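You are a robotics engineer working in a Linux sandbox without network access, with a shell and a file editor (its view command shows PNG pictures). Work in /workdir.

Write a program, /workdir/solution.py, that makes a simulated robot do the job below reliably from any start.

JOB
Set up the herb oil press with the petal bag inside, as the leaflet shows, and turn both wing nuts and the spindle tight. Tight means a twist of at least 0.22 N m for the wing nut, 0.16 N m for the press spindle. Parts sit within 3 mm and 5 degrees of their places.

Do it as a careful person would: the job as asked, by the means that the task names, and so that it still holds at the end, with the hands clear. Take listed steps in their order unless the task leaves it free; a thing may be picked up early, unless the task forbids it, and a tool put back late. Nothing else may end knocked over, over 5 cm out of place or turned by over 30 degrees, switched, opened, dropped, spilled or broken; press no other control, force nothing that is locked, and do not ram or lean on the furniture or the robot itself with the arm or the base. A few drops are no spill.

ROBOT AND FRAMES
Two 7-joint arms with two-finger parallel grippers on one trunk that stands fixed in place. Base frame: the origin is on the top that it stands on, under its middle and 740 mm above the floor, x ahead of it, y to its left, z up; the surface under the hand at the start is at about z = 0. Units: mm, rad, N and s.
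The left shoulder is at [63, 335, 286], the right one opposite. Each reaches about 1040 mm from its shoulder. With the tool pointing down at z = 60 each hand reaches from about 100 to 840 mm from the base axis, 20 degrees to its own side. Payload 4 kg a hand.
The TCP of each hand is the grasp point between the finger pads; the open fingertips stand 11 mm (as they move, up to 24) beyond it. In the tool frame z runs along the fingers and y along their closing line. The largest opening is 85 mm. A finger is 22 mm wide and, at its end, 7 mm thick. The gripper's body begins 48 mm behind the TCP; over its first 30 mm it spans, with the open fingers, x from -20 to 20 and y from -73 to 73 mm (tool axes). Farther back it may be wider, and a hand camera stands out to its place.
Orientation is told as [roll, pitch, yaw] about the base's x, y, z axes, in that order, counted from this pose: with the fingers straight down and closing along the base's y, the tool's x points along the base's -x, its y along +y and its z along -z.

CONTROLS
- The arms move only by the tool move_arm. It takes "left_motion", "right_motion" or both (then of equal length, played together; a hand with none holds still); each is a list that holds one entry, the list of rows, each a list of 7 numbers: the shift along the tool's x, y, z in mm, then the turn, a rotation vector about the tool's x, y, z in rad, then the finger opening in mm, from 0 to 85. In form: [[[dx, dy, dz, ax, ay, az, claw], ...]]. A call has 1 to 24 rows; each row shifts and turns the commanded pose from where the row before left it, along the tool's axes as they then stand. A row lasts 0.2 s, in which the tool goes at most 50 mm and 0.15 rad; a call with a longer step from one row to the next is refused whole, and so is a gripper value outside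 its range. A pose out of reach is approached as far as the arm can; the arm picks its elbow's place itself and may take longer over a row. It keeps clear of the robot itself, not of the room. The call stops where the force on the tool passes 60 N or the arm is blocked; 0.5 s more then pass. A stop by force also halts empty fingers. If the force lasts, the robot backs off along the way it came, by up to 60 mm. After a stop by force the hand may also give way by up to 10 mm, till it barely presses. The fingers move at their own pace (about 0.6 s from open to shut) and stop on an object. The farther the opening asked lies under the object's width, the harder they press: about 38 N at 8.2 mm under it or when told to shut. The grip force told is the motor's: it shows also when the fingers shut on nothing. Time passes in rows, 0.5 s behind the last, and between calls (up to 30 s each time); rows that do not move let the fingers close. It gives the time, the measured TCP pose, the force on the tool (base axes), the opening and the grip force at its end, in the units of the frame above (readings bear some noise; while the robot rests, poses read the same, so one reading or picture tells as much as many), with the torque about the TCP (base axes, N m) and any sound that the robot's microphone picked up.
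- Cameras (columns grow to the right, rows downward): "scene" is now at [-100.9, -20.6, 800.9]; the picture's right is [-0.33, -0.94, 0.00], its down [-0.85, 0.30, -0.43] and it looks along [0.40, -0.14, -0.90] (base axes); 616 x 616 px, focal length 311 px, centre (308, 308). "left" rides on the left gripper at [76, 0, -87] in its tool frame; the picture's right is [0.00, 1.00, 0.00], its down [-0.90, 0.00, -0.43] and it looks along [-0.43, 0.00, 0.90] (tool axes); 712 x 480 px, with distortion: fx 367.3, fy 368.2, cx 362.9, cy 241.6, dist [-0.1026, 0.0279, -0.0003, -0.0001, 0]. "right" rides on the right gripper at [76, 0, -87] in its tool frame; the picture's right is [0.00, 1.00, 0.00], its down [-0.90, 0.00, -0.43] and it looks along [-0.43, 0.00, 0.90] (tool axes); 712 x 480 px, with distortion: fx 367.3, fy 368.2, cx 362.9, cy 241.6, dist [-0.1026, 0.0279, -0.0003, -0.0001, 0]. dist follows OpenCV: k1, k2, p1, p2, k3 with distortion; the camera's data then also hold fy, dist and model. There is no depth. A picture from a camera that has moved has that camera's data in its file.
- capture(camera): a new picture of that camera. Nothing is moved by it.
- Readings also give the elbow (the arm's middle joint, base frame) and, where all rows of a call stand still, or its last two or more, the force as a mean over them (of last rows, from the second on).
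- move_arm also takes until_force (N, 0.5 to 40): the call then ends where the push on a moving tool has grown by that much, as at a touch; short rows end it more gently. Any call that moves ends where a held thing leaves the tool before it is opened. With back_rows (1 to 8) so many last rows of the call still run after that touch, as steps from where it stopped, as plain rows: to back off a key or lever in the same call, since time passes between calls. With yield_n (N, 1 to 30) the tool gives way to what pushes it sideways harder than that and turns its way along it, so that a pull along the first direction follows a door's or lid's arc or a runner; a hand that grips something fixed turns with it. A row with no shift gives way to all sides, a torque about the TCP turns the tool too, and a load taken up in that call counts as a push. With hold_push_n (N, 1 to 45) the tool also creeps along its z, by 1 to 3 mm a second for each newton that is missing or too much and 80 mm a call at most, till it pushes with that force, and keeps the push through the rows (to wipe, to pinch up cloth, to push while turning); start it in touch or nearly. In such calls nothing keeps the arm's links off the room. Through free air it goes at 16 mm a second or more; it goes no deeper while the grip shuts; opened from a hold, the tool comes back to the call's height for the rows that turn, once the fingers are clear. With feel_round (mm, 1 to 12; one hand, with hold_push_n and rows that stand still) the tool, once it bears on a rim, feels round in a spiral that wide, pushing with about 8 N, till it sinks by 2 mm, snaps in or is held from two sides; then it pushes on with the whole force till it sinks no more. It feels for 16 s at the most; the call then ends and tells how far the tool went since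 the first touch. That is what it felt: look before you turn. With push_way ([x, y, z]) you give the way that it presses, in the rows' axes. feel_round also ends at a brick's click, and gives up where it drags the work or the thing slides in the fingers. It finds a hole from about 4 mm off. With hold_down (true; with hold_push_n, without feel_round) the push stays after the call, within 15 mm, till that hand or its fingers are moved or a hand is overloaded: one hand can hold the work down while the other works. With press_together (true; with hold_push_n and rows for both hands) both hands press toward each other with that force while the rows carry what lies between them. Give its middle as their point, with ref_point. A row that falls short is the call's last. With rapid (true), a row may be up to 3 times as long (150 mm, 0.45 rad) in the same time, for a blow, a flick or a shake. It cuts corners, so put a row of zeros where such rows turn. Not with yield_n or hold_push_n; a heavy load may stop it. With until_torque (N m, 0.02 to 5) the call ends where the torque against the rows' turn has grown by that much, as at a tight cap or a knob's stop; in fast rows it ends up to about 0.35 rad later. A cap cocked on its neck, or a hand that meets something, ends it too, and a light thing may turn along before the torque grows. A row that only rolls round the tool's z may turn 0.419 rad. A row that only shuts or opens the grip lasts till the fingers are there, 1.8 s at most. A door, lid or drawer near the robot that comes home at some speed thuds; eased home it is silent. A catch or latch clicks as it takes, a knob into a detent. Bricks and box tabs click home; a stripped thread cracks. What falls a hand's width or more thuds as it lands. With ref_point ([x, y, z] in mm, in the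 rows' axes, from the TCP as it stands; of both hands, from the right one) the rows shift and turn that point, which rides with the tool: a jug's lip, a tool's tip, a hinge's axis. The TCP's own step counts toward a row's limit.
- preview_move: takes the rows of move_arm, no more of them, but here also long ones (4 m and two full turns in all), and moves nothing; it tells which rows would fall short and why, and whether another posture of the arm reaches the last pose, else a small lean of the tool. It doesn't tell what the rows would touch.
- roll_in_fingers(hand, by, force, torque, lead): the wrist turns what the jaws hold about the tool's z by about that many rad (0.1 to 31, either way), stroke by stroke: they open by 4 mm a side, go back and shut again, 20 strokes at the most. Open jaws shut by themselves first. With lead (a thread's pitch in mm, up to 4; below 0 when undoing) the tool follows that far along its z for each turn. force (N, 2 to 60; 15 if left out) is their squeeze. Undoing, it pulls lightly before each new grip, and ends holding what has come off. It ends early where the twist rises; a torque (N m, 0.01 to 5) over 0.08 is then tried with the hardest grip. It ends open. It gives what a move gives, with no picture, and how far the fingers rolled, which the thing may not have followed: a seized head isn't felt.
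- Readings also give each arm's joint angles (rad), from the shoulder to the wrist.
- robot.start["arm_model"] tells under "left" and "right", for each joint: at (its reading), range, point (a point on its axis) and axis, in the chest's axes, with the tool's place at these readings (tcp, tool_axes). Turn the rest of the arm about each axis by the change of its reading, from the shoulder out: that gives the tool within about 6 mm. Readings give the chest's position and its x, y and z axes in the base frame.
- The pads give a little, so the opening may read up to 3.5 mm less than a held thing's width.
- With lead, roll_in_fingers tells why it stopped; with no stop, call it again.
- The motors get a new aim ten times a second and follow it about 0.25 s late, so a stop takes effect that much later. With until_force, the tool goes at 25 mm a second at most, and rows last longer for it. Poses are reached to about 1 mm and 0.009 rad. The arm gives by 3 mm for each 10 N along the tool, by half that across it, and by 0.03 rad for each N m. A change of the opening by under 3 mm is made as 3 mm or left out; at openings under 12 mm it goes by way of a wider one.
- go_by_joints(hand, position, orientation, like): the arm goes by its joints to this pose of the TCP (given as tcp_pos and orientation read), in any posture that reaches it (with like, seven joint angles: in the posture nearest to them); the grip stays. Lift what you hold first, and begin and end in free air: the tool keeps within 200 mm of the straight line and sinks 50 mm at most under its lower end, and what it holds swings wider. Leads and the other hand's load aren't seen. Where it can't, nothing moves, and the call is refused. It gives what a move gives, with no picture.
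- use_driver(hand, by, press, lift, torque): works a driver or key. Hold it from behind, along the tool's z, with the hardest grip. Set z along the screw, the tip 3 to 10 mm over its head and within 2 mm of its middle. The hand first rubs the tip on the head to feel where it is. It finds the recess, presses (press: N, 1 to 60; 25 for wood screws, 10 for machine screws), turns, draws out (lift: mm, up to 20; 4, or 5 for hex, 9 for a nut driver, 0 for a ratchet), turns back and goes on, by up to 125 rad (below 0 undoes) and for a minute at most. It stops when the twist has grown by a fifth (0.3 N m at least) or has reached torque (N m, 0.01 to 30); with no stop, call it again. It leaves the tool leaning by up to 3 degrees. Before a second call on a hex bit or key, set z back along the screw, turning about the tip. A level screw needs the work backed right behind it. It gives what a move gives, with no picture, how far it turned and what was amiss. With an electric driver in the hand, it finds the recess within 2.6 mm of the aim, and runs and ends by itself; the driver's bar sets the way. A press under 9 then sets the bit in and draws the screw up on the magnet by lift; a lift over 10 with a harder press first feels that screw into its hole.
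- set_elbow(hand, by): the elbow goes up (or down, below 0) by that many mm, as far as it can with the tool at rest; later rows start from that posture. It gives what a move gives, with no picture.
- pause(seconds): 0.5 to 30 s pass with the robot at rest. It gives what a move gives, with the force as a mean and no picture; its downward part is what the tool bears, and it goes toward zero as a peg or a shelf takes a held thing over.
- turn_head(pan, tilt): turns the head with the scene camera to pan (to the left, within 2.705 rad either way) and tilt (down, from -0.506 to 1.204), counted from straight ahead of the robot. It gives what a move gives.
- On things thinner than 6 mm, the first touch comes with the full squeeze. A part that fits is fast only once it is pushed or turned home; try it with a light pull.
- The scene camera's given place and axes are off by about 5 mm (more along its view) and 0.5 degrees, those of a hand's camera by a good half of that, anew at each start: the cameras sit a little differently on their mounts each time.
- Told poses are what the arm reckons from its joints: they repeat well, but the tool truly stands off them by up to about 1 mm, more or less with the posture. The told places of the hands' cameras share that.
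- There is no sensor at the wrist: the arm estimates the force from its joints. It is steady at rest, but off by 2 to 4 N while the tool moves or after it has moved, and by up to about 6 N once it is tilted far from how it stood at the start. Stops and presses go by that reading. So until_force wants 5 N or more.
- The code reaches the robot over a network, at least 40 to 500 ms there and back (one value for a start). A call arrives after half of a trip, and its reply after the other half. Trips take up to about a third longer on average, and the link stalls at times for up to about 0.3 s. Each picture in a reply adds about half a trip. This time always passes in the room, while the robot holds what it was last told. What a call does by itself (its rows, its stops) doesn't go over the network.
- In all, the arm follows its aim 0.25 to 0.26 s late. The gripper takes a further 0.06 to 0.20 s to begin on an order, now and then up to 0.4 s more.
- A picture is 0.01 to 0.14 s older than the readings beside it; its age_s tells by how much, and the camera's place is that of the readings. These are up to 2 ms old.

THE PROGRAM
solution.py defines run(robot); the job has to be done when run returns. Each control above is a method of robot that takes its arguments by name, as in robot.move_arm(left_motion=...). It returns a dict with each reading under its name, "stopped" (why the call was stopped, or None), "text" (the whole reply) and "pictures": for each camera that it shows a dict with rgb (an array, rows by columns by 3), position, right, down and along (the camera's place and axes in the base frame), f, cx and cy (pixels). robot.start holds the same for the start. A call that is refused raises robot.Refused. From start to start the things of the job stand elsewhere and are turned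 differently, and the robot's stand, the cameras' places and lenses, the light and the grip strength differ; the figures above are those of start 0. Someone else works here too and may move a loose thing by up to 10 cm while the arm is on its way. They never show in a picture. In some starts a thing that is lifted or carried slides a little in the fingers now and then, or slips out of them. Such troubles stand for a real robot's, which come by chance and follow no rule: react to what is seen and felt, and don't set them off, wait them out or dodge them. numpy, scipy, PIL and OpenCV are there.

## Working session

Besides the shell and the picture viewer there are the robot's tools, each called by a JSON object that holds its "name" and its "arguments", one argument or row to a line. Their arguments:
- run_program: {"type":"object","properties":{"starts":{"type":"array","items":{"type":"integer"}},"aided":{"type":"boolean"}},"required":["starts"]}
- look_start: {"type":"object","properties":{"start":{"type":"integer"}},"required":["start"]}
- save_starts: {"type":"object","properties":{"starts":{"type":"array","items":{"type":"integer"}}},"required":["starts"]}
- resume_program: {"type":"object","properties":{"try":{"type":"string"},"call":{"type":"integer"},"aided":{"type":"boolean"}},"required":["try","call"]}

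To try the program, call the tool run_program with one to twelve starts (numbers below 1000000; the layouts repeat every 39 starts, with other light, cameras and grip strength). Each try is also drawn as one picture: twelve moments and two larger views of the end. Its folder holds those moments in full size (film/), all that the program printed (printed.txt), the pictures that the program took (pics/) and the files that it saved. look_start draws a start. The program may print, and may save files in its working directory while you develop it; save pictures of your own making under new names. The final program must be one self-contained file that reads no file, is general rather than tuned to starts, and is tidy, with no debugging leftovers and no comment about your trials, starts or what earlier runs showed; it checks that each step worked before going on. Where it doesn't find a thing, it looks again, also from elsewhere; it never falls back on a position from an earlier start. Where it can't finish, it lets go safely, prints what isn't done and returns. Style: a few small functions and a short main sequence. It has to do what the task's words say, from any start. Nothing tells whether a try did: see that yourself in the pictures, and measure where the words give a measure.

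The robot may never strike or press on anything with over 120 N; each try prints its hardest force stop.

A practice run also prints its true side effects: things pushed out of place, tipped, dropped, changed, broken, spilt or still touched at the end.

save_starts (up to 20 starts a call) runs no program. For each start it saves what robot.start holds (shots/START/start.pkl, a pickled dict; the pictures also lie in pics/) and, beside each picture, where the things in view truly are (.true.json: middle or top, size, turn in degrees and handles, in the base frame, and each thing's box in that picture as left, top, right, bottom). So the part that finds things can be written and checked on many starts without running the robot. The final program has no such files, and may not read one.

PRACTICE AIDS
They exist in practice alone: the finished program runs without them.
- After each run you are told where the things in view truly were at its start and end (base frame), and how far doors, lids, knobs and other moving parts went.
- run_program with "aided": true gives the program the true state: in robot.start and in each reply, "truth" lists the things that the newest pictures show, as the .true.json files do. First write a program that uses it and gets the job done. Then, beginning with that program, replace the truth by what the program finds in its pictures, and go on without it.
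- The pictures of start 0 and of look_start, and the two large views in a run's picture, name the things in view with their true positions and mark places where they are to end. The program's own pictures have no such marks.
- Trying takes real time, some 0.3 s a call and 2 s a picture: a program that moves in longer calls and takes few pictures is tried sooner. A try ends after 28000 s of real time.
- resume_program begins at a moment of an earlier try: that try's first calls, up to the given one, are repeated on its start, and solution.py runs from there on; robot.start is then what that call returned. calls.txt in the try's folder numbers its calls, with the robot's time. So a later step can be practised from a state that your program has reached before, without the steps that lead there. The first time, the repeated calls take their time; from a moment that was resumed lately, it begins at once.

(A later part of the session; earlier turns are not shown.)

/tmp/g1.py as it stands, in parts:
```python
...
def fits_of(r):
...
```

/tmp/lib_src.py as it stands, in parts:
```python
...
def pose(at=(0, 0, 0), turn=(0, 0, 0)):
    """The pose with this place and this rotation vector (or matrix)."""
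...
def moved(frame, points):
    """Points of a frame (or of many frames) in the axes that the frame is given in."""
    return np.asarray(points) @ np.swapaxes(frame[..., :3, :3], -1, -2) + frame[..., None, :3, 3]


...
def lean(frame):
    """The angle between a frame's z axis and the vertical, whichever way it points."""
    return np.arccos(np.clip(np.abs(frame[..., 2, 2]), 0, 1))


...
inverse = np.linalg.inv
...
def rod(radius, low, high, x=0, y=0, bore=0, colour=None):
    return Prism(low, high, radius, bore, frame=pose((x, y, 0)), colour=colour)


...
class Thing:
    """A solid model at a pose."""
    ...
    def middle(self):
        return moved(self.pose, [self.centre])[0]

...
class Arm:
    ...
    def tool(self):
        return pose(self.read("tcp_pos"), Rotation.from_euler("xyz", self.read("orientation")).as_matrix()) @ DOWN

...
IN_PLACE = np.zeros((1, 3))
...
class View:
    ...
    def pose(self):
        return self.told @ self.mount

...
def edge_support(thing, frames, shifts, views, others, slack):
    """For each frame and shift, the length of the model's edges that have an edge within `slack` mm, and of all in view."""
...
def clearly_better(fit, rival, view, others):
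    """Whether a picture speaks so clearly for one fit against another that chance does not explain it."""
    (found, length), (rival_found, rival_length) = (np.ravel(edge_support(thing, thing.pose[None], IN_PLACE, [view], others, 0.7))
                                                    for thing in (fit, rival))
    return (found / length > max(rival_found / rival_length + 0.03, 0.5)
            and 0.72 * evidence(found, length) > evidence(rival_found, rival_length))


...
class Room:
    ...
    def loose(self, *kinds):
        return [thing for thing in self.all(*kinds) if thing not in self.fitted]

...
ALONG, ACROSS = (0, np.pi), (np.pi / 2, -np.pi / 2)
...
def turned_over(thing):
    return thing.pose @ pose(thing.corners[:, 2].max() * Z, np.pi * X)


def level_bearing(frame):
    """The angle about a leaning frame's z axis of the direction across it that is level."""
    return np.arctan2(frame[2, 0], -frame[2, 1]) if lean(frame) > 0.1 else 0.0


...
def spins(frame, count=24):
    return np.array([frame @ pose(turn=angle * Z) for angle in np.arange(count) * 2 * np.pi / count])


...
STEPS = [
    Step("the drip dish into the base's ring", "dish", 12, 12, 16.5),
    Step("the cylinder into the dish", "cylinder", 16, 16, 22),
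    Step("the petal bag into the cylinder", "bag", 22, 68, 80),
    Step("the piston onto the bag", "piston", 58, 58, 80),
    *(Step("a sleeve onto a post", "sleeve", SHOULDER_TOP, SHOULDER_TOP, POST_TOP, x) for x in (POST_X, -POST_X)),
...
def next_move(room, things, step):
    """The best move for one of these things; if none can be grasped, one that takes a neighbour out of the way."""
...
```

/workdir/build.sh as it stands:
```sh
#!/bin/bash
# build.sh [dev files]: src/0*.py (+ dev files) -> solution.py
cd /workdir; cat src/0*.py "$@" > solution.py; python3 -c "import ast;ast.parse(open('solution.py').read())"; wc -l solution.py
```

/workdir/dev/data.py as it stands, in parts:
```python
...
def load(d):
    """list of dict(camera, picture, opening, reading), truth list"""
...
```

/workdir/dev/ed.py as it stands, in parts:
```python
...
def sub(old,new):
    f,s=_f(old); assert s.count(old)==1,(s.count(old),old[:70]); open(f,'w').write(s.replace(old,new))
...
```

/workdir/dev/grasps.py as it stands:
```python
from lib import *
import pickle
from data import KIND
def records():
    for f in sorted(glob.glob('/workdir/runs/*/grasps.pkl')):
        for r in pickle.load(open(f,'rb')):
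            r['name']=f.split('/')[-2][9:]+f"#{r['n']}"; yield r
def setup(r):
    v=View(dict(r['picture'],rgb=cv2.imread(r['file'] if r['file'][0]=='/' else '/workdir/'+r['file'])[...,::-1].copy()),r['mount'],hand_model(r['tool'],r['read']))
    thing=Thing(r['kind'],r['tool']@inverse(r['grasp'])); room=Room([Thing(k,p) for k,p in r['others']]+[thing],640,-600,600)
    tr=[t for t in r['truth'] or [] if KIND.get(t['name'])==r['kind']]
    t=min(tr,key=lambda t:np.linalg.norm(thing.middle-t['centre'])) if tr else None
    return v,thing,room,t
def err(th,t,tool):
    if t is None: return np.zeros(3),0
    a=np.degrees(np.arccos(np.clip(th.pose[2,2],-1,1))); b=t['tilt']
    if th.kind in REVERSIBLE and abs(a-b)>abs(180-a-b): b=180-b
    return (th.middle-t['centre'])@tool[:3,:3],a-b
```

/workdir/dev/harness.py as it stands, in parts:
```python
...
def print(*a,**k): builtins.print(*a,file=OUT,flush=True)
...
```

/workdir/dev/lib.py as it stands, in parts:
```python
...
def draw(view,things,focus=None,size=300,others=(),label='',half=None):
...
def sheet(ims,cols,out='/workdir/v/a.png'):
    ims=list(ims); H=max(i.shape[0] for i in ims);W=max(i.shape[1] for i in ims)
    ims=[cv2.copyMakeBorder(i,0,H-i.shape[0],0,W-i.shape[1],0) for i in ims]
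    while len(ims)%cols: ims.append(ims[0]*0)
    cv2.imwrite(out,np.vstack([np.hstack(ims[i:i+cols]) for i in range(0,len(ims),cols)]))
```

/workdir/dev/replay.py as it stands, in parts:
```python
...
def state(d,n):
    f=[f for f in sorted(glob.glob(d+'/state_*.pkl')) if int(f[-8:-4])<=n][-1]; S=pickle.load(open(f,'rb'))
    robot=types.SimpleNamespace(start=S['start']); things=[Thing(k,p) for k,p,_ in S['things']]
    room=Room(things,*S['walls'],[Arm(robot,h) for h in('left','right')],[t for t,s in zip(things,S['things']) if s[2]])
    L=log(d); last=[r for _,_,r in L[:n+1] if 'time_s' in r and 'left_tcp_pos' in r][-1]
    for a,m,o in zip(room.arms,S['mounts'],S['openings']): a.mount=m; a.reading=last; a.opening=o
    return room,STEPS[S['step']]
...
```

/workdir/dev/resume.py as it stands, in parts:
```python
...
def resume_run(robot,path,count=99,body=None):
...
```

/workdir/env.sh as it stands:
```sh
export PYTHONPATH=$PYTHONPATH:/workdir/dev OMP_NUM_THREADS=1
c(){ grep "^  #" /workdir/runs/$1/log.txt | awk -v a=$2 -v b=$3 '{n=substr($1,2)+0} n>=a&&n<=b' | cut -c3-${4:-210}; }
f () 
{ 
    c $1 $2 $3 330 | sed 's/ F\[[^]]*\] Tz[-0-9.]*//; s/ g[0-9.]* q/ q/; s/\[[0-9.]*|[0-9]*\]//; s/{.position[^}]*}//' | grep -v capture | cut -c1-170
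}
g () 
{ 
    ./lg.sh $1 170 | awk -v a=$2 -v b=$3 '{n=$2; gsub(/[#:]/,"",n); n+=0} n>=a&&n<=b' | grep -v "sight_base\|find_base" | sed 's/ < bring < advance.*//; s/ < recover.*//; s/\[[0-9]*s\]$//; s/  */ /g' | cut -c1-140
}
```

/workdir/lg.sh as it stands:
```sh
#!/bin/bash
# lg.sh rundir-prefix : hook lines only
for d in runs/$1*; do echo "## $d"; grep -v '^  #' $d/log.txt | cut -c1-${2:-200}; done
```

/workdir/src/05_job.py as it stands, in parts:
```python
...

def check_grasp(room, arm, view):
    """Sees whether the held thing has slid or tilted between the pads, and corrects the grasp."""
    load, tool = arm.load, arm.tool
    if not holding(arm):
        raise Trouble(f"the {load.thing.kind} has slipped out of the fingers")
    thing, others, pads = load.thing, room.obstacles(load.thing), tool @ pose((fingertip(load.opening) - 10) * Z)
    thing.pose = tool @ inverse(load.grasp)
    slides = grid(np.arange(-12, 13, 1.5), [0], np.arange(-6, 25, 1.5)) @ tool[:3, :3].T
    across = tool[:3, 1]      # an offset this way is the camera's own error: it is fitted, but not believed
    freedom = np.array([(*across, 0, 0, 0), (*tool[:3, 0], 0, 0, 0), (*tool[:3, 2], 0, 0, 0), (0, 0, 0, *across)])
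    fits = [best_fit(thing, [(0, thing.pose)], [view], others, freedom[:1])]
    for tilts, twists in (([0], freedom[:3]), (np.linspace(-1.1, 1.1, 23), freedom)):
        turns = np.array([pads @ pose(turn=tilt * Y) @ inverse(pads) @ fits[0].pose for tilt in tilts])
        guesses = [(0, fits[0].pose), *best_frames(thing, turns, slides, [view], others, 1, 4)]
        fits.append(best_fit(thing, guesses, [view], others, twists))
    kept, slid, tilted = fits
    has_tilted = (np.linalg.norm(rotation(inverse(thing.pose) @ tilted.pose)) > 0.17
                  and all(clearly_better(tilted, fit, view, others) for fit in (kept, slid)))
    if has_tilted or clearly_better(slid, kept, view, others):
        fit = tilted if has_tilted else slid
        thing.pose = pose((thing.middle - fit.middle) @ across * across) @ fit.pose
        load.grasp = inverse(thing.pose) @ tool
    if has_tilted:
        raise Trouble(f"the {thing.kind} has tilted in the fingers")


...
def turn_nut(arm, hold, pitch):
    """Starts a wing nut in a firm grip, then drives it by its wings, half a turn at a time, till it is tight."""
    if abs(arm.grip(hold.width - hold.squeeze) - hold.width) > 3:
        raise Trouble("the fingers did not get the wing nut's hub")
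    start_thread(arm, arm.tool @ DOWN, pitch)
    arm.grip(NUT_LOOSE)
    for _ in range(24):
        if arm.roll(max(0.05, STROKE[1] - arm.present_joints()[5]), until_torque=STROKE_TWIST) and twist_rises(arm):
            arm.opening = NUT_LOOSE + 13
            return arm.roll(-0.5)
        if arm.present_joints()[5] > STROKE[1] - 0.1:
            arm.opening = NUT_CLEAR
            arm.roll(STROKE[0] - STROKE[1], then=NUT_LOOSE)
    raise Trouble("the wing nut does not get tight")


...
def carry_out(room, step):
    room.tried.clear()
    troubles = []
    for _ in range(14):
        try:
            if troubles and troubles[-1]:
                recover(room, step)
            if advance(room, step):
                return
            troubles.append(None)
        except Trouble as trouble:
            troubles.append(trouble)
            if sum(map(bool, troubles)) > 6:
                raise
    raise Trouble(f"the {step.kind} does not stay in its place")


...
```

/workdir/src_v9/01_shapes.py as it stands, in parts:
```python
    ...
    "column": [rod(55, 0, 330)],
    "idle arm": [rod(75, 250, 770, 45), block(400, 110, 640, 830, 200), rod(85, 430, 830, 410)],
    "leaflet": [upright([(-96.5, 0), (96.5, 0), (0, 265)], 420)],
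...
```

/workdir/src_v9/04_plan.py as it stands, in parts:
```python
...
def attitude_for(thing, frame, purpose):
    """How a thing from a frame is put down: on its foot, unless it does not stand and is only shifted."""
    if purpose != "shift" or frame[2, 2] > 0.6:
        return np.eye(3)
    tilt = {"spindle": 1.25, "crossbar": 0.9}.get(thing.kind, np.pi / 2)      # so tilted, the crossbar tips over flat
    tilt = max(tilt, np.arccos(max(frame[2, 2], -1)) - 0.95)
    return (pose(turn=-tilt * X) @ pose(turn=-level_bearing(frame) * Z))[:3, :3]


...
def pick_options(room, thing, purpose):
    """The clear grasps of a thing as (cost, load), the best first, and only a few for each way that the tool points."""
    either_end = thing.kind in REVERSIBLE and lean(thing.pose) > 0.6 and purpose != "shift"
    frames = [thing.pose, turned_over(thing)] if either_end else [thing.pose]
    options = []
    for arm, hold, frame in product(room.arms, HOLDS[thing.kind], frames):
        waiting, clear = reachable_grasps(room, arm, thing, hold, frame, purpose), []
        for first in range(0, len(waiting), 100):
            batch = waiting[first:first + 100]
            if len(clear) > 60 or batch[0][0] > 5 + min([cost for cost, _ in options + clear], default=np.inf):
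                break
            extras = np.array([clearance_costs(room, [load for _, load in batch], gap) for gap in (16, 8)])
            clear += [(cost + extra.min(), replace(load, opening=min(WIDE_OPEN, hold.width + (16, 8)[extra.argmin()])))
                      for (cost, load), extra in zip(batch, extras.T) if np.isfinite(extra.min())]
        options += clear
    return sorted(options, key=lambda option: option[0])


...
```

View /workdir/v/a.png

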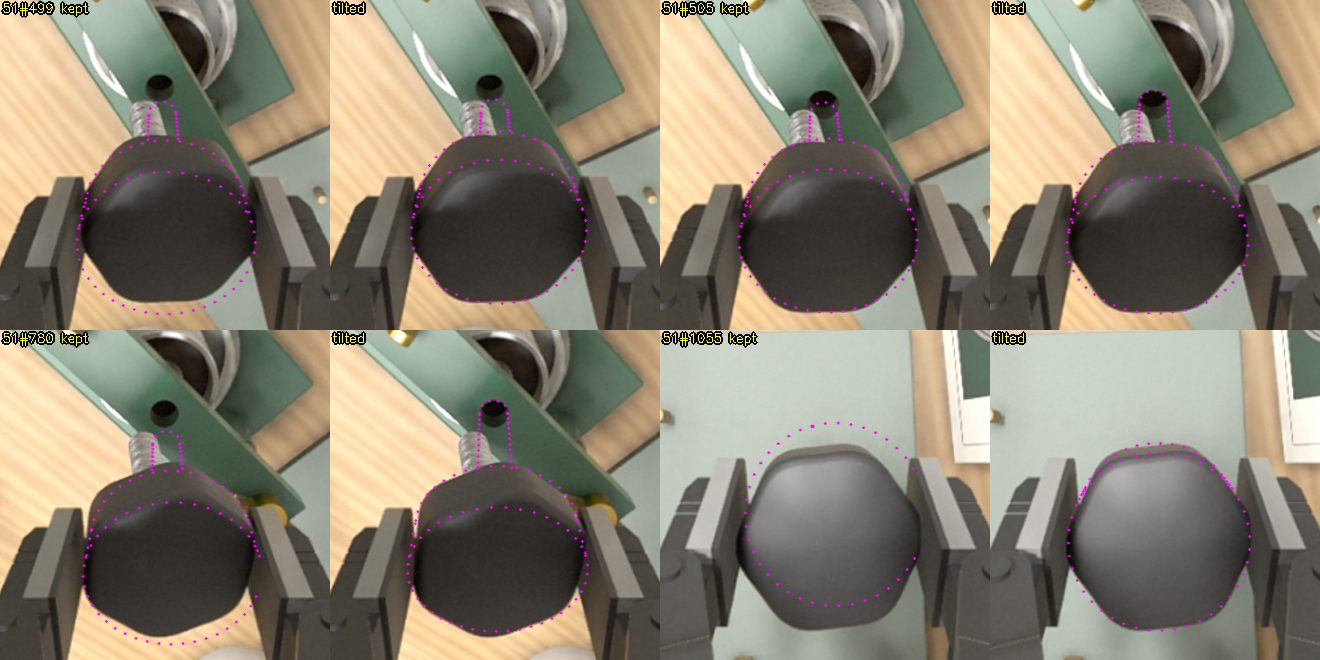

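```bash
cd /workdir; . ./env.sh; for d in runs/030* runs/032* runs/033*; do grep -v '^  #' $d/log.txt | awk -v d=${d##*/} '/^next_move/{k=$3; p=$4; tl=$9} /^pick/&&k=="spindle"{s=s" | "p" "$4} /^check_grasp/&&k=="spindle"&&s~/[0-9]$/{for(i=1;i<=NF;i++) if($i~/^t[0-9]+\//){s=s" "$i" ."; break}} /^lower/&&k=="spindle"{s=s" c"$4}  END{print d,s}'; done | cut -c1-170
```

```text
030_start46  | stand 45.2 t0/2 . c5 | fit 45.6 t0/1 . c4
030_start47 
030_start50  | stand 45.3 t0/1 . c4 | fit 45.6 t0/1 . c4
030_start56  | stand 45.2 t0/1 . c4 | fit 45.2 t0/1 . c6
030_start59 
030_start65  | shift 11.2 t75/75 . c4 | shift 45.2 t72/72 . c4 | shift 45.2 t69/69 . c4 | shift 11.6 t71/63 . c4 | stand 45.6 t2/2 . c5 | fit 45.6 t0/2 . c6
030_start69  | stand 44.8 t0/2 . c5 | fit 45.5 t0/0 . c5
030_start72  | stand 45.6 t0/7 . c36
032_start104  | shift 11.5 t72/73 . c4 | stand 45.1 t0/2 . c4 | fit 45.4 t0/0 . c6
032_start111  | stand 45.6 t0/1 . c4 | fit 46.1 t0/1 . c4
032_start39  | stand 44.8 t0/1 . c4 | fit 46.0 t0/1 . c4
032_start40  | stand 45.6 t0/2 . c5 | fit 45.6 t0/0 . c6
032_start41  | stand 45.5 t0/2 . c41 | fit 45.5 t0/1 . c6
032_start42  | stand 45.8 t0/1 . c6 | fit 45.8 t0/1 . c6
032_start44  | stand 45.3 t0/1 . c6 | fit 45.5 t0/1 . c4
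032_start45  | stand 44.8 t0/0 . c4 | fit 46.0 t0/0 . c6
032_start86  | stand 44.0 t0/3 . c74 | fit 45.6 t0/1 . c4
032_start98  | shift 45.5 t72/73 . c4 | stand 45.2 t0/1 . c4 | fit 46.1 t0/0 . c4
033_start48  | shift 45.0 t72/72 . c4
033_start49  | stand 45.4 t0/2 . c4 | fit 46.1 t0/2 . c10
033_start51  | stand 44.0 t0/1 . c4 | fit 46.0 t0/7 . c4 | stand 45.6 | stand 45.6 t0/1 . c5 | fit 46.0 t0/7 . c4 | stand 45.6 t0/7 . c4 | stand 45.2 t0/0 . c5 | fit 45.6
033_start52 
033_start53  | stand 45.2 t0/1 . c4 | fit 46.0 t0/1 . c4
033_start54  | stand 45.1 t0/1 . c6 | fit 45.5 t0/0 . c4
033_start55  | fit 45.6 t0/1 . c5
033_start57  | shift 44.8 t72/72 . c5 | stand 45.2 t0/1 . c6 | fit 45.6 t0/1 . c6
033_start58  | stand 45.1 t0/1 . c4 | fit 46.0 t0/1 . c4
033_start60  | stand 45.2 t0/1 . c4 | fit 46.0 t0/1 . c4
```

```bash
cd /workdir; . ./env.sh; cat > /tmp/g2.py <<'E'
from grasps import *
ims=[]
for r in records():
    if r['kind']=='spindle' and r['by']=='put_in':
        view,thing,room,t=setup(r); ims.append(draw(view,[],thing,220,(),r['name']+f" {r['read']:.1f} t{t['tilt']}",half=130))
print(len(ims)); sheet(ims[:18],6)
E
python3 /tmp/g2.py
```

```text
18
```

View /workdir/v/a.png

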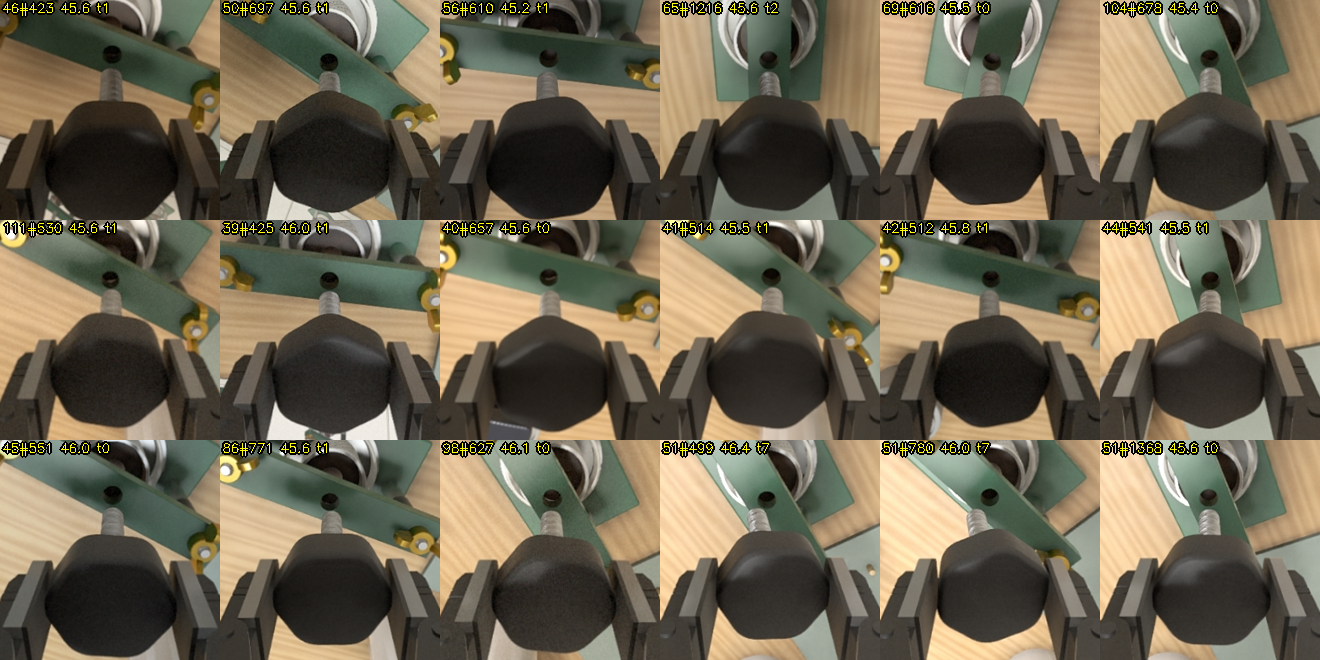

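```bash
cd /workdir; . ./env.sh; cat > /tmp/g3.py <<'E'
from grasps import *
import sys; sys.path.insert(0,'/tmp')
from g1 import fits_of
last=None
for r in records():
    if r['kind']=='spindle' and abs(r['grasp'][2,2])>0.8:
        view,thing,room,t,fits,others=fits_of(r); tool=r['tool']
        base=fits[1] if clearly_better(fits[1],fits[0],view,others) else fits[0]
        pads=pose(moved(base.pose,[73*Z])[0],tool[:3,:3]); cants=np.arange(-0.3,0.301,0.02)
        frames=np.array([pads@pose(turn=c*X)@inverse(pads)@base.pose for c in cants])
        shank=Thing('shank',pose(),thing.prisms[:1]); knob=Thing('knob',base.pose,thing.prisms[1:])
        f,l=edge_support(shank,frames,IN_PLACE,[view],others+[knob],0.7); s=(f/l)[:,0]; i=s.argmax(); near=s[np.abs(cants)<0.03].max()
        print(f"{r['name']:9s} {r['by'][:5]} lean {np.degrees(np.arccos(abs(r['grasp'][2,2]))):.0f} true {t['tilt']:2d} best {np.degrees(cants[i]):5.1f} {s[i]:.2f} at0 {near:.2f} len {l[i,0]:.0f}",end='  |  ' if not last else '\n'); last=not last
E
python3 /tmp/g3.py
```

```text
46#423    put_i lean 0 true  1 best   0.0 0.89 at0 0.89 len 38  |  50#697    put_i lean 0 true  1 best   0.0 0.79 at0 0.79 len 30
56#590    set_d lean 30 true  1 best  -1.1 0.59 at0 0.59 len 97  |  56#610    put_i lean 0 true  1 best   1.1 0.83 at0 0.83 len 36
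65#897    set_d lean 30 true 113 best   0.0 0.81 at0 0.81 len 79  |  65#1216   put_i lean 0 true  2 best   0.0 0.84 at0 0.84 len 36
69#616    put_i lean 0 true  0 best   0.0 0.74 at0 0.74 len 34  |  104#678   put_i lean 0 true  0 best   0.0 0.83 at0 0.83 len 37
111#530   put_i lean 0 true  1 best  -1.1 0.87 at0 0.87 len 37  |  39#425    put_i lean 0 true  1 best   1.1 0.80 at0 0.80 len 33
40#657    put_i lean 0 true  0 best  -1.1 0.73 at0 0.73 len 34  |  41#455    set_d lean 23 true  2 best -17.2 0.00 at0 0.00 len 0
41#461    lower lean 23 true  2 best -17.2 0.00 at0 0.00 len 0  |  41#467    lower lean 23 true  2 best -17.2 0.00 at0 0.00 len 0
41#473    lower lean 23 true  1 best -17.2 0.00 at0 0.00 len 0  |  41#479    lower lean 23 true  1 best -17.2 0.00 at0 0.00 len 0
41#486    lower lean 23 true  1 best -17.2 0.00 at0 0.00 len 0  |  41#492    lower lean 23 true  1 best -17.2 0.00 at0 0.00 len 0
41#514    put_i lean 0 true  1 best  -1.1 0.83 at0 0.83 len 37  |  42#491    set_d lean 30 true  1 best   0.0 0.76 at0 0.76 len 98
42#512    put_i lean 0 true  1 best   0.0 0.85 at0 0.85 len 38  |  44#541    put_i lean 0 true  1 best   0.0 0.87 at0 0.87 len 36
45#551    put_i lean 0 true  0 best   0.0 0.86 at0 0.86 len 36  |  86#771    put_i lean 0 true  1 best   0.0 0.79 at0 0.79 len 36
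98#627    put_i lean 0 true  0 best   0.0 0.78 at0 0.78 len 36  |  51#499    put_i lean 0 true  7 best   5.7 0.80 at0 0.24 len 37
51#505    lower lean 0 true  7 best   6.9 0.68 at0 0.28 len 37  |  51#511    lower lean 0 true  7 best   6.9 0.66 at0 0.30 len 37
51#518    lower lean 0 true  7 best   6.9 0.65 at0 0.29 len 37  |  51#525    lower lean 0 true  7 best   6.9 0.63 at0 0.23 len 37
51#532    lower lean 0 true  7 best   5.7 0.67 at0 0.29 len 37  |  51#538    lower lean 0 true  7 best   8.0 0.56 at0 0.23 len 37
51#546    lower lean 0 true  7 best   6.9 0.63 at0 0.24 len 37  |  51#553    lower lean 0 true  8 best   8.0 0.59 at0 0.22 len 37
51#559    lower lean 0 true  8 best   8.0 0.62 at0 0.36 len 37  |  51#566    lower lean 0 true  9 best   8.0 0.61 at0 0.46 len 37
51#572    lower lean 0 true  9 best   6.9 0.54 at0 0.18 len 37  |  51#578    lower lean 0 true  9 best   9.2 0.48 at0 0.18 len 39
51#584    lower lean 0 true 10 best   9.2 0.56 at0 0.48 len 39  |  51#591    lower lean 0 true 10 best   9.2 0.47 at0 0.22 len 39
51#597    lower lean 0 true 11 best  10.3 0.46 at0 0.27 len 41  |  51#603    lower lean 0 true 11 best  12.6 0.47 at0 0.28 len 41
51#608    set_d lean 0 true 11 best  -3.4 0.23 at0 0.16 len 37  |  51#614    lower lean 0 true 12 best   8.0 0.45 at0 0.23 len 37
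51#620    lower lean 0 true 13 best   6.9 0.33 at0 0.16 len 37  |  51#623    set_d lean 19 true 10 best  17.2 0.79 at0 0.00 len 6
51#780    put_i lean 0 true  7 best   5.7 0.75 at0 0.22 len 37  |  51#788    lower lean 0 true  7 best   4.6 0.82 at0 0.22 len 37
51#794    lower lean 0 true  7 best   5.7 0.62 at0 0.30 len 37  |  51#800    lower lean 0 true  7 best   5.7 0.66 at0 0.22 len 37
51#806    lower lean 0 true  7 best   6.9 0.58 at0 0.22 len 37  |  51#812    lower lean 0 true  7 best   6.9 0.60 at0 0.21 len 37
51#818    lower lean 0 true  7 best   6.9 0.58 at0 0.23 len 37  |  51#824    lower lean 0 true  7 best   6.9 0.58 at0 0.20 len 37
51#831    lower lean 0 true  8 best   5.7 0.56 at0 0.29 len 37  |  51#839    lower lean 0 true  8 best   6.9 0.51 at0 0.45 len 37
51#846    lower lean 0 true  8 best   6.9 0.59 at0 0.39 len 37  |  51#853    lower lean 0 true  8 best   6.9 0.49 at0 0.15 len 37
51#860    lower lean 0 true  9 best   8.0 0.47 at0 0.16 len 37  |  51#866    lower lean 0 true  9 best   0.0 0.54 at0 0.54 len 37
51#872    lower lean 0 true 10 best   6.9 0.42 at0 0.15 len 37  |  51#877    set_d lean 23 true 17 best -17.2 0.00 at0 0.00 len 0
51#1055   set_d lean 30 true  7 best -17.2 0.00 at0 0.00 len 0  |  51#1061   lower lean 30 true  7 best -17.2 0.00 at0 0.00 len 0
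51#1069   lower lean 30 true  7 best -17.2 0.00 at0 0.00 len 0  |  51#1075   lower lean 30 true  7 best -17.2 0.00 at0 0.00 len 0
51#1083   lower lean 30 true  7 best -17.2 0.00 at0 0.00 len 0  |  51#1090   lower lean 30 true  7 best -17.2 0.00 at0 0.00 len 0
51#1096   lower lean 30 true  7 best -17.2 0.00 at0 0.00 len 0  |  51#1102   lower lean 30 true  7 best -17.2 0.00 at0 0.00 len 0
51#1109   lower lean 30 true  6 best -17.2 0.00 at0 0.00 len 0  |  51#1115   lower lean 30 true  6 best -17.2 0.00 at0 0.00 len 0
51#1121   lower lean 30 true  7 best -17.2 0.00 at0 0.00 len 0  |  51#1127   lower lean 30 true  6 best -17.2 0.00 at0 0.00 len 0
51#1133   lower lean 30 true  7 best -17.2 0.00 at0 0.00 len 0  |  51#1139   lower lean 30 true  7 best -17.2 0.00 at0 0.00 len 0
51#1145   lower lean 30 true  7 best -17.2 0.00 at0 0.00 len 0  |  51#1151   lower lean 30 true  7 best -17.2 0.00 at0 0.00 len 0
51#1157   lower lean 30 true  7 best -17.2 0.00 at0 0.00 len 0  |  51#1162   set_d lean 30 true  7 best -17.2 0.00 at0 0.00 len 0
51#1170   lower lean 30 true  6 best -17.2 0.00 at0 0.00 len 0  |  51#1177   lower lean 30 true  6 best -17.2 0.00 at0 0.00 len 0
51#1184   lower lean 30 true  6 best -17.2 0.00 at0 0.00 len 0  |  51#1191   lower lean 30 true  6 best -17.2 0.00 at0 0.00 len 0
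51#1199   lower lean 30 true  7 best -17.2 0.00 at0 0.00 len 0  |  51#1206   lower lean 30 true  6 best -17.2 0.00 at0 0.00 len 0
51#1212   lower lean 30 true  6 best -17.2 0.00 at0 0.00 len 0  |  51#1220   lower lean 30 true  6 best -17.2 0.00 at0 0.00 len 0
51#1228   lower lean 30 true  6 best -17.2 0.00 at0 0.00 len 0  |  51#1234   lower lean 30 true  6 best -17.2 0.00 at0 0.00 len 0
51#1242   lower lean 30 true  6 best -17.2 0.00 at0 0.00 len 0  |  51#1248   lower lean 30 true  6 best -17.2 0.00 at0 0.00 len 0
51#1254   lower lean 30 true  6 best -17.2 0.00 at0 0.00 len 0  |  51#1260   lower lean 30 true  6 best -17.2 0.00 at0 0.00 len 0
51#1267   lower lean 30 true  6 best -17.2 0.00 at0 0.00 len 0  |  51#1275   lower lean 30 true  5 best -17.2 0.00 at0 0.00 len 0
51#1278   set_d lean 30 true 64 best -17.2 0.00 at0 0.00 len 0  |  51#1368   put_i lean 0 true  0 best   0.0 0.91 at0 0.91 len 34
```

```bash
cd /workdir; . ./env.sh; cat dev/ed.py; cat > /tmp/ed1.py <<'E'
from ed import *
sub('"idle arm": [rod(75, 250, 770, 45),','"idle arm": [rod(120, 150, 770, 20),')
sub('''    tilt = max(tilt, np.arccos(max(frame[2, 2], -1)) - 0.95)
    return (pose(turn=-tilt * X) @ pose(turn=-level_bearing(frame) * Z))[:3, :3]''',
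'''    tilt = max(tilt, np.arccos(max(frame[2, 2], -1)) - 1.15)
    bearing = level_bearing(frame) if frame[2, 2] > -0.9 else ACROSS[0]      # a nut on its wings is held across its hub
    return (pose(turn=-tilt * X) @ pose(turn=-bearing * Z))[:3, :3]''')
sub('''def check_grasp(room, arm, view):''','''def spindle_cant(spindle, tool, view, others):
    """The turn by which the spindle's short knob sits askew between the pads; its shank shows it, where that is in view."""
    pivot = pose(moved(spindle.pose, spindle.prisms[-1].corners).mean(0), tool[:3, :3])
    turns = np.array([pivot @ pose(turn=cant * X) @ inverse(pivot) for cant in np.linspace(-0.24, 0.24, 25)])
    shank, knob = (Thing("spindle", spindle.pose, prisms) for prisms in (spindle.prisms[:1], spindle.prisms[1:]))
    found, length = edge_support(shank, turns @ spindle.pose, IN_PLACE, [view], [knob, *others], 0.7)
    shares = (found / np.maximum(length, 30))[:, 0]
    return turns[shares.argmax()] if shares.max() > max(0.55, shares[11:14].max() + 0.25) else pose()


def check_grasp(room, arm, view):''')
sub('''    if has_tilted or clearly_better(slid, kept, view, others):
        fit = tilted if has_tilted else slid
        thing.pose = pose((thing.middle - fit.middle) @ across * across) @ fit.pose
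        load.grasp = inverse(thing.pose) @ tool
    if has_tilted:''','''    fit = tilted if has_tilted else slid if clearly_better(slid, kept, view, others) else kept
    cant = spindle_cant(fit, tool, view, others) if thing.kind == "spindle" else pose()
    thing.pose = pose((thing.middle - fit.middle) @ across * across) @ cant @ fit.pose
    load.grasp = inverse(thing.pose) @ tool
    if has_tilted:''')
sub("    for _ in range(14):\n        try:","    for _ in range(24):\n        try:")
sub("troubles)) > 6:","troubles)) > 9:")
E
python3 /tmp/ed1.py; cat > /tmp/e4.py <<'E'
from replay import *
d='/workdir/runs/033_start48'
room,step=state(d,422)
nut=room.loose('nut')[0]; sp=room.loose('spindle')[0]
import time
rng=np.random.default_rng(0)
def rep(t,st):
    t0=time.time()
    try:
        m=next_move(room,[t],st); print(t.kind,t.middle.round(),m.purpose,m.load.thing.kind,round(m.cost),m.load.arm.name,m.load.hold.width,np.degrees(lean(m.load.origin@m.load.grasp)).round(),np.degrees(lean(m.place@m.load.grasp)).round(),'tilt',np.degrees(np.arccos(m.place[2,2])).round(),round(time.time()-t0))
    except Trouble as e: print(t.kind,t.middle.round(),e)
rep(nut,step)
for xy in ((300,-280,9),(180,-100,0),(330,200,0),(400,60,0),(220,-160,9)):
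    nut.pose=pose((xy[0],xy[1],xy[2]+22.4),rng.uniform(0,6.3)*Z)@pose(turn=np.pi*X); rep(nut,step)
for xy in ((300,-280,9),(330,200,0)):
    sp.pose=pose((xy[0],xy[1],xy[2]+81),rng.uniform(0,6.3)*Z)@pose(turn=np.pi*X); rep(sp,STEPS[-1])
E
python3 /tmp/e4.py
```

```text
import glob
def _f(old):
    fs=[f for f in sorted(glob.glob('/workdir/src/0*.py'))+['/workdir/dev/hooks.py'] if old in open(f).read()]
    assert len(fs)==1,(fs,old[:70]); return fs[0],open(fs[0]).read()
def sub(old,new):
    f,s=_f(old); assert s.count(old)==1,(s.count(old),old[:70]); open(f,'w').write(s.replace(old,new))
def between(a,b,new):
    f,s=_f(a); assert s.count(a)==1,a; i=s.index(a); j=s.index(b,i+1) if b else len(s); open(f,'w').write(s[:i]+new+s[j:])
nut [364. -83.  12.] shift nut 35 right 18 37.0 29.0 tilt 113.0 2
nut [ 300. -280.   20.] the nut cannot be grasped
nut [ 180. -100.   11.] the nut cannot be grasped
nut [330. 200.  11.] shift nut 36 left 18 23.0 43.0 tilt 114.0 3
nut [400.  60.  11.] the nut cannot be grasped
nut [ 220. -160.   20.] shift nut 41 left 18 30.0 36.0 tilt 114.0 2
spindle [ 300. -280.   50.] shift spindle 38 right 12 38.0 28.0 tilt 114.0 6
spindle [330. 200.  41.] shift spindle 39 left 12 23.0 46.0 tilt 114.0 4
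```

```bash
cd /workdir; . ./env.sh; cat > /tmp/ed1.py <<'E'
from ed import *
sub("-1)) - 1.15)","-1)) - 1.05)")
sub('''    frames = [thing.pose, turned_over(thing)] if either_end else [thing.pose]
''','''    frames = [thing.pose, turned_over(thing)] if either_end else spins(thing.pose, 1 + (thing.pose[2, 2] < -0.9))
''')
E
python3 /tmp/ed1.py; python3 /tmp/e4.py
```

```text
nut [364. -83.  12.] shift nut 34 right 18 38.0 23.0 tilt 119.0 3
nut [ 300. -280.   20.] shift nut 40 right 18 45.0 15.0 tilt 120.0 4
nut [ 180. -100.   11.] shift nut 43 left 18 8.0 53.0 tilt 120.0 2
nut [330. 200.  11.] shift nut 36 left 18 23.0 38.0 tilt 120.0 4
nut [400.  60.  11.] shift nut 35 right 18 23.0 38.0 tilt 120.0 4
nut [ 220. -160.   20.] shift nut 42 left 18 30.0 30.0 tilt 120.0 4
spindle [ 300. -280.   50.] shift spindle 40 right 12 30.0 30.0 tilt 120.0 11
spindle [330. 200.  41.] shift spindle 32 left 12 45.0 23.0 tilt 120.0 7
```

```bash
cd /workdir; . ./env.sh; cat dev/resume.py; ls runs/033_start52/state_03* runs/033_start51/state_04*; cat > /tmp/r1.py <<'E'
def run(robot): resume_run(robot,'/workdir/runs/033_start48/state_0422.pkl',2)
E
./build.sh dev/hooks.py dev/resume.py /tmp/r1.py; sed -n 420,424p runs/033_start48/calls.txt | cut -c1-100
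```

```text
def restored(robot,path):
    import types
    S=pickle.load(open(path,'rb')); things=[Thing(k,p) for k,p,_ in S['things']]
    arms=[Arm(types.SimpleNamespace(start=S['start']),h) for h in('left','right')]
    room=Room(things,*S['walls'],arms,[t for t,s in zip(things,S['things']) if s[2]])
    for a,m,o in zip(arms,S['mounts'],S['openings']):
        a.robot=robot; a.mount=m; a.opening=o
        a.reading=robot.start if 'left_tcp_pos' in robot.start else robot.pause(seconds=0.5)
    return room,S['step']
def resume_run(robot,path,count=99,body=None):
    R[0]=Log(robot)
    try:
        room,first=restored(R[0],path)
        if body: return body(room)
        for step in STEPS[first:first+count]: carry_out(room,step)
        clear_hands(room)
    except Exception: say(traceback.format_exc()); builtins.print('CRASH',traceback.format_exc()[-300:])
runs/033_start51/state_0416.pkl
runs/033_start51/state_0456.pkl
runs/033_start51/state_0484.pkl
runs/033_start52/state_0312.pkl
runs/033_start52/state_0340.pkl
1853 solution.py
420 889.4 s move_arm
421 890.5 s move_arm
422 891.9 s move_arm
423 894.8 s move_arm
424 895.8 s move_arm
```

{"name": "resume_program", "arguments": {
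  "try": "033_start48",
  "call": 422,
  "aided": true
}}

```text
start 48: the program ran to its end; ended at 1724 s after 338 calls; force stops 0; side effects: none; picture: runs/034_start48/film.png
truly, at the start (base frame, mm): press base middle [238.0, 52.0, 70.0], turned -90.0 degrees; drip dish middle [216.0, 303.0, 22.0], turned -89.0 degrees; perforated cylinder middle [354.0, 366.0, 41.0], turned 85.0 degrees; petal bag middle [305.0, 449.0, 27.0], turned -72.0 degrees; wooden piston middle [416.0, 458.0, 30.0], turned 48.0 degrees; crossbar middle [276.0, -310.0, 24.0], turned 4.0 degrees; spacer sleeve middle [398.0, -277.0, 34.0], turned -135.0 degrees; spacer sleeve middle [315.0, -380.0, 9.0], turned 14.0 degrees; wing nut middle [186.0, -235.0, 21.0], turned 4.0 degrees; wing nut middle [298.0, -262.0, 18.0], turned -158.0 degrees; press spindle middle [349.0, -148.0, 25.0], turned -170.0 degrees; press leaflet middle [528.0, 52.0, 133.0], turned -90.0 degrees; dish board middle [275.0, 344.0, 5.0], turned -89.0 degrees; screw board middle [271.0, -230.0, 19.0], turned -86.0 degrees
truly, at the end (base frame, mm): press base middle [238.0, 52.0, 70.0], turned -90.0 degrees; drip dish middle [238.0, 52.0, 25.0], turned -45.0 degrees; perforated cylinder middle [239.0, 53.0, 48.0], turned 24.0 degrees; wooden piston middle [239.0, 54.0, 81.0], turned -16.0 degrees; crossbar middle [239.0, 52.0, 117.0], turned 90.0 degrees; spacer sleeve middle [238.0, -18.0, 85.0], turned -90.0 degrees; spacer sleeve middle [239.0, 121.0, 85.0], turned -125.0 degrees; wing nut middle [238.0, -18.0, 136.0], turned -59.0 degrees; wing nut middle [238.0, 122.0, 136.0], turned -82.0 degrees; press spindle middle [239.0, 52.0, 147.0], turned 23.0 degrees
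```

```bash
cd /workdir; . ./env.sh; g 034_start48 0 400 | grep "next_move\|TROUBLE\|lower\|look_again" | cut -c1-125; cat > /tmp/r1.py <<'E'
def run(robot): resume_run(robot,'/workdir/runs/033_start52/state_0340.pkl',2)
E
./build.sh dev/hooks.py dev/resume.py /tmp/r1.py
```

```text
next_move #0 nut shift 34 right w18/34 tilt 38>23 to [363. -57. 28.] 
next_move #6 nut shift 34 right w18/34 tilt 29>32 to [363. -58. 28.] 
TROUBLE #14: the right arm did not get through: stopped in row 4 (right hand): the held thing left the tool; the commanded po
look_again #60 spi[ 481 -347 14] nut[350 -87 10] 
next_move #60 nut shift 34 right w41.5/57.5 tilt 12>12 to [360. -59. 9.] 
next_move #64 nut stand 22 right w41.5/57.5 tilt 28>52 to [360. -48. 0.] 
TROUBLE #74: the nut has tilted in the fingers @ check_grasp < set_down
lower #84 calls 4 off [ 0.5 1.4 -0.7] F[ 0.4 -0.2 1.6] [361. -47. 8.] err[ 0.5 1.4 -1. ] t90/96 
look_again #129 spi[ 481 -347 14] nut[361 -47 8] 
next_move #129 nut stand 25 right w41.5/57.5 tilt 45>45 to [360. -48. 0.] 
next_move #134 nut stand 26 right w41.5/57.5 tilt 53>45 to [360. -48. 0.] 
TROUBLE #151: the nut has slipped out of the fingers @ sink < lower < set_down
look_again #198 spi[ 481 -347 14] nut[363 -52 13] 
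next_move #198 nut fit 5 left w18/34 tilt 8>7 to [239. 122. 131.] 
next_move #205 nut fit 3 left w18/34 tilt 0>0 to [239. 122. 131.] 
lower #219 calls 4 off [-0.7 -0.2 0.9] F[0.4 0.3 1.2] [238. 121. 144.] err[ 0.5 -0.6 0.7] t0/0 
next_move #260 spindle stand 14 right w45/61 tilt 42>30 to [ 355. -184. 9.] 
next_move #276 spindle stand 13 right w45/61 tilt 37>37 to [ 354. -185. 8.] 
lower #293 calls 4 off [-0.8 -0.3 0.8] F[ 0.6 -1.3 1.8] [ 354. -185. 50.] err[-0.4 -0. -1.2] t0/1 
next_move #295 spindle fit 2 right w45/61 tilt 0>0 to [239. 51. 121.] 
next_move #302 spindle fit 2 right w45/61 tilt 0>0 to [239. 51. 121.] 
lower #319 calls 6 off [-0.5 0.6 -0.6] F[ 0.2 -1.4 0.7] [239. 52. 161.] err[ 0.2 0.5 -2.3] t0/0 
1853 solution.py
```

{"name": "resume_program", "arguments": {
  "try": "033_start52",
  "call": 340,
  "aided": true
}}

```text
start 52: the program ran to its end; ended at 1136 s after 183 calls; force stops 0; side effects: none; picture: runs/035_start52/film.png
truly, at the start (base frame, mm): press base middle [238.0, -148.0, 70.0], turned -90.0 degrees; drip dish middle [180.0, 112.0, 22.0], turned -98.0 degrees; perforated cylinder middle [203.0, 210.0, 41.0], turned -98.0 degrees; petal bag middle [289.0, 36.0, 27.0], turned -173.0 degrees; wooden piston middle [393.0, 133.0, 29.0], turned 126.0 degrees; crossbar middle [273.0, -508.0, 24.0], turned 0.0 degrees; spacer sleeve middle [198.0, -353.0, 34.0], turned -90.0 degrees; spacer sleeve middle [322.0, -400.0, 34.0], turned 62.0 degrees; wing nut middle [305.0, -313.0, 18.0], turned 16.0 degrees; wing nut middle [314.0, -438.0, 18.0], turned -7.0 degrees; press spindle middle [397.0, -430.0, 25.0], turned -112.0 degrees; press leaflet middle [523.0, -139.0, 133.0], turned -90.0 degrees; dish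 board middle [245.0, 144.0, 5.0], turned -98.0 degrees; screw board middle [273.0, -428.0, 19.0], turned -90.0 degrees
truly, at the end (base frame, mm): press base middle [238.0, -148.0, 70.0], turned -90.0 degrees; drip dish middle [238.0, -149.0, 25.0], turned -50.0 degrees; perforated cylinder middle [239.0, -148.0, 48.0], turned -38.0 degrees; wooden piston middle [239.0, -147.0, 81.0], turned 46.0 degrees; crossbar middle [238.0, -148.0, 117.0], turned 90.0 degrees; spacer sleeve middle [238.0, -78.0, 85.0], turned -109.0 degrees; spacer sleeve middle [239.0, -218.0, 85.0], turned 101.0 degrees; wing nut middle [238.0, -218.0, 136.0], turned 24.0 degrees; wing nut middle [238.0, -78.0, 136.0], turned -6.0 degrees; press spindle middle [238.0, -148.0, 147.0], turned 119.0 degrees; desk fan plug middle [636.0, 560.0, 290.0], turned -90.0 degrees; desk fan cord middle [371.0, 603.0, 171.0]; press leaflet middle [523.0, -139.0, 133.0], turned -90.0 degrees
```

```bash
cd /workdir; . ./env.sh; cp -r src src_v10; ./build.sh dev/hooks.py; for d in runs/033*; do grep -h "^twist_rises" $d/log.txt | awk '{printf "%s/%s/%s ", $3,$5,$7}'; grep -ci "crack" $d/log.txt; done
```

```text
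1834 solution.py
True/6/0.51 0
True/7/0.52 True/5/0.54 0
False/20/-0.13 True/3/0.36 True/6/0.56 0
True/4/0.61 0
True/8/0.63 False/20/-0.03 True/7/0.63 0
True/6/0.49 True/8/0.37 0
True/6/0.44 True/7/0.68 0
True/6/0.44 True/7/0.44 0
True/4/0.49 True/5/0.56 0
True/8/0.34 True/6/0.32 0
```

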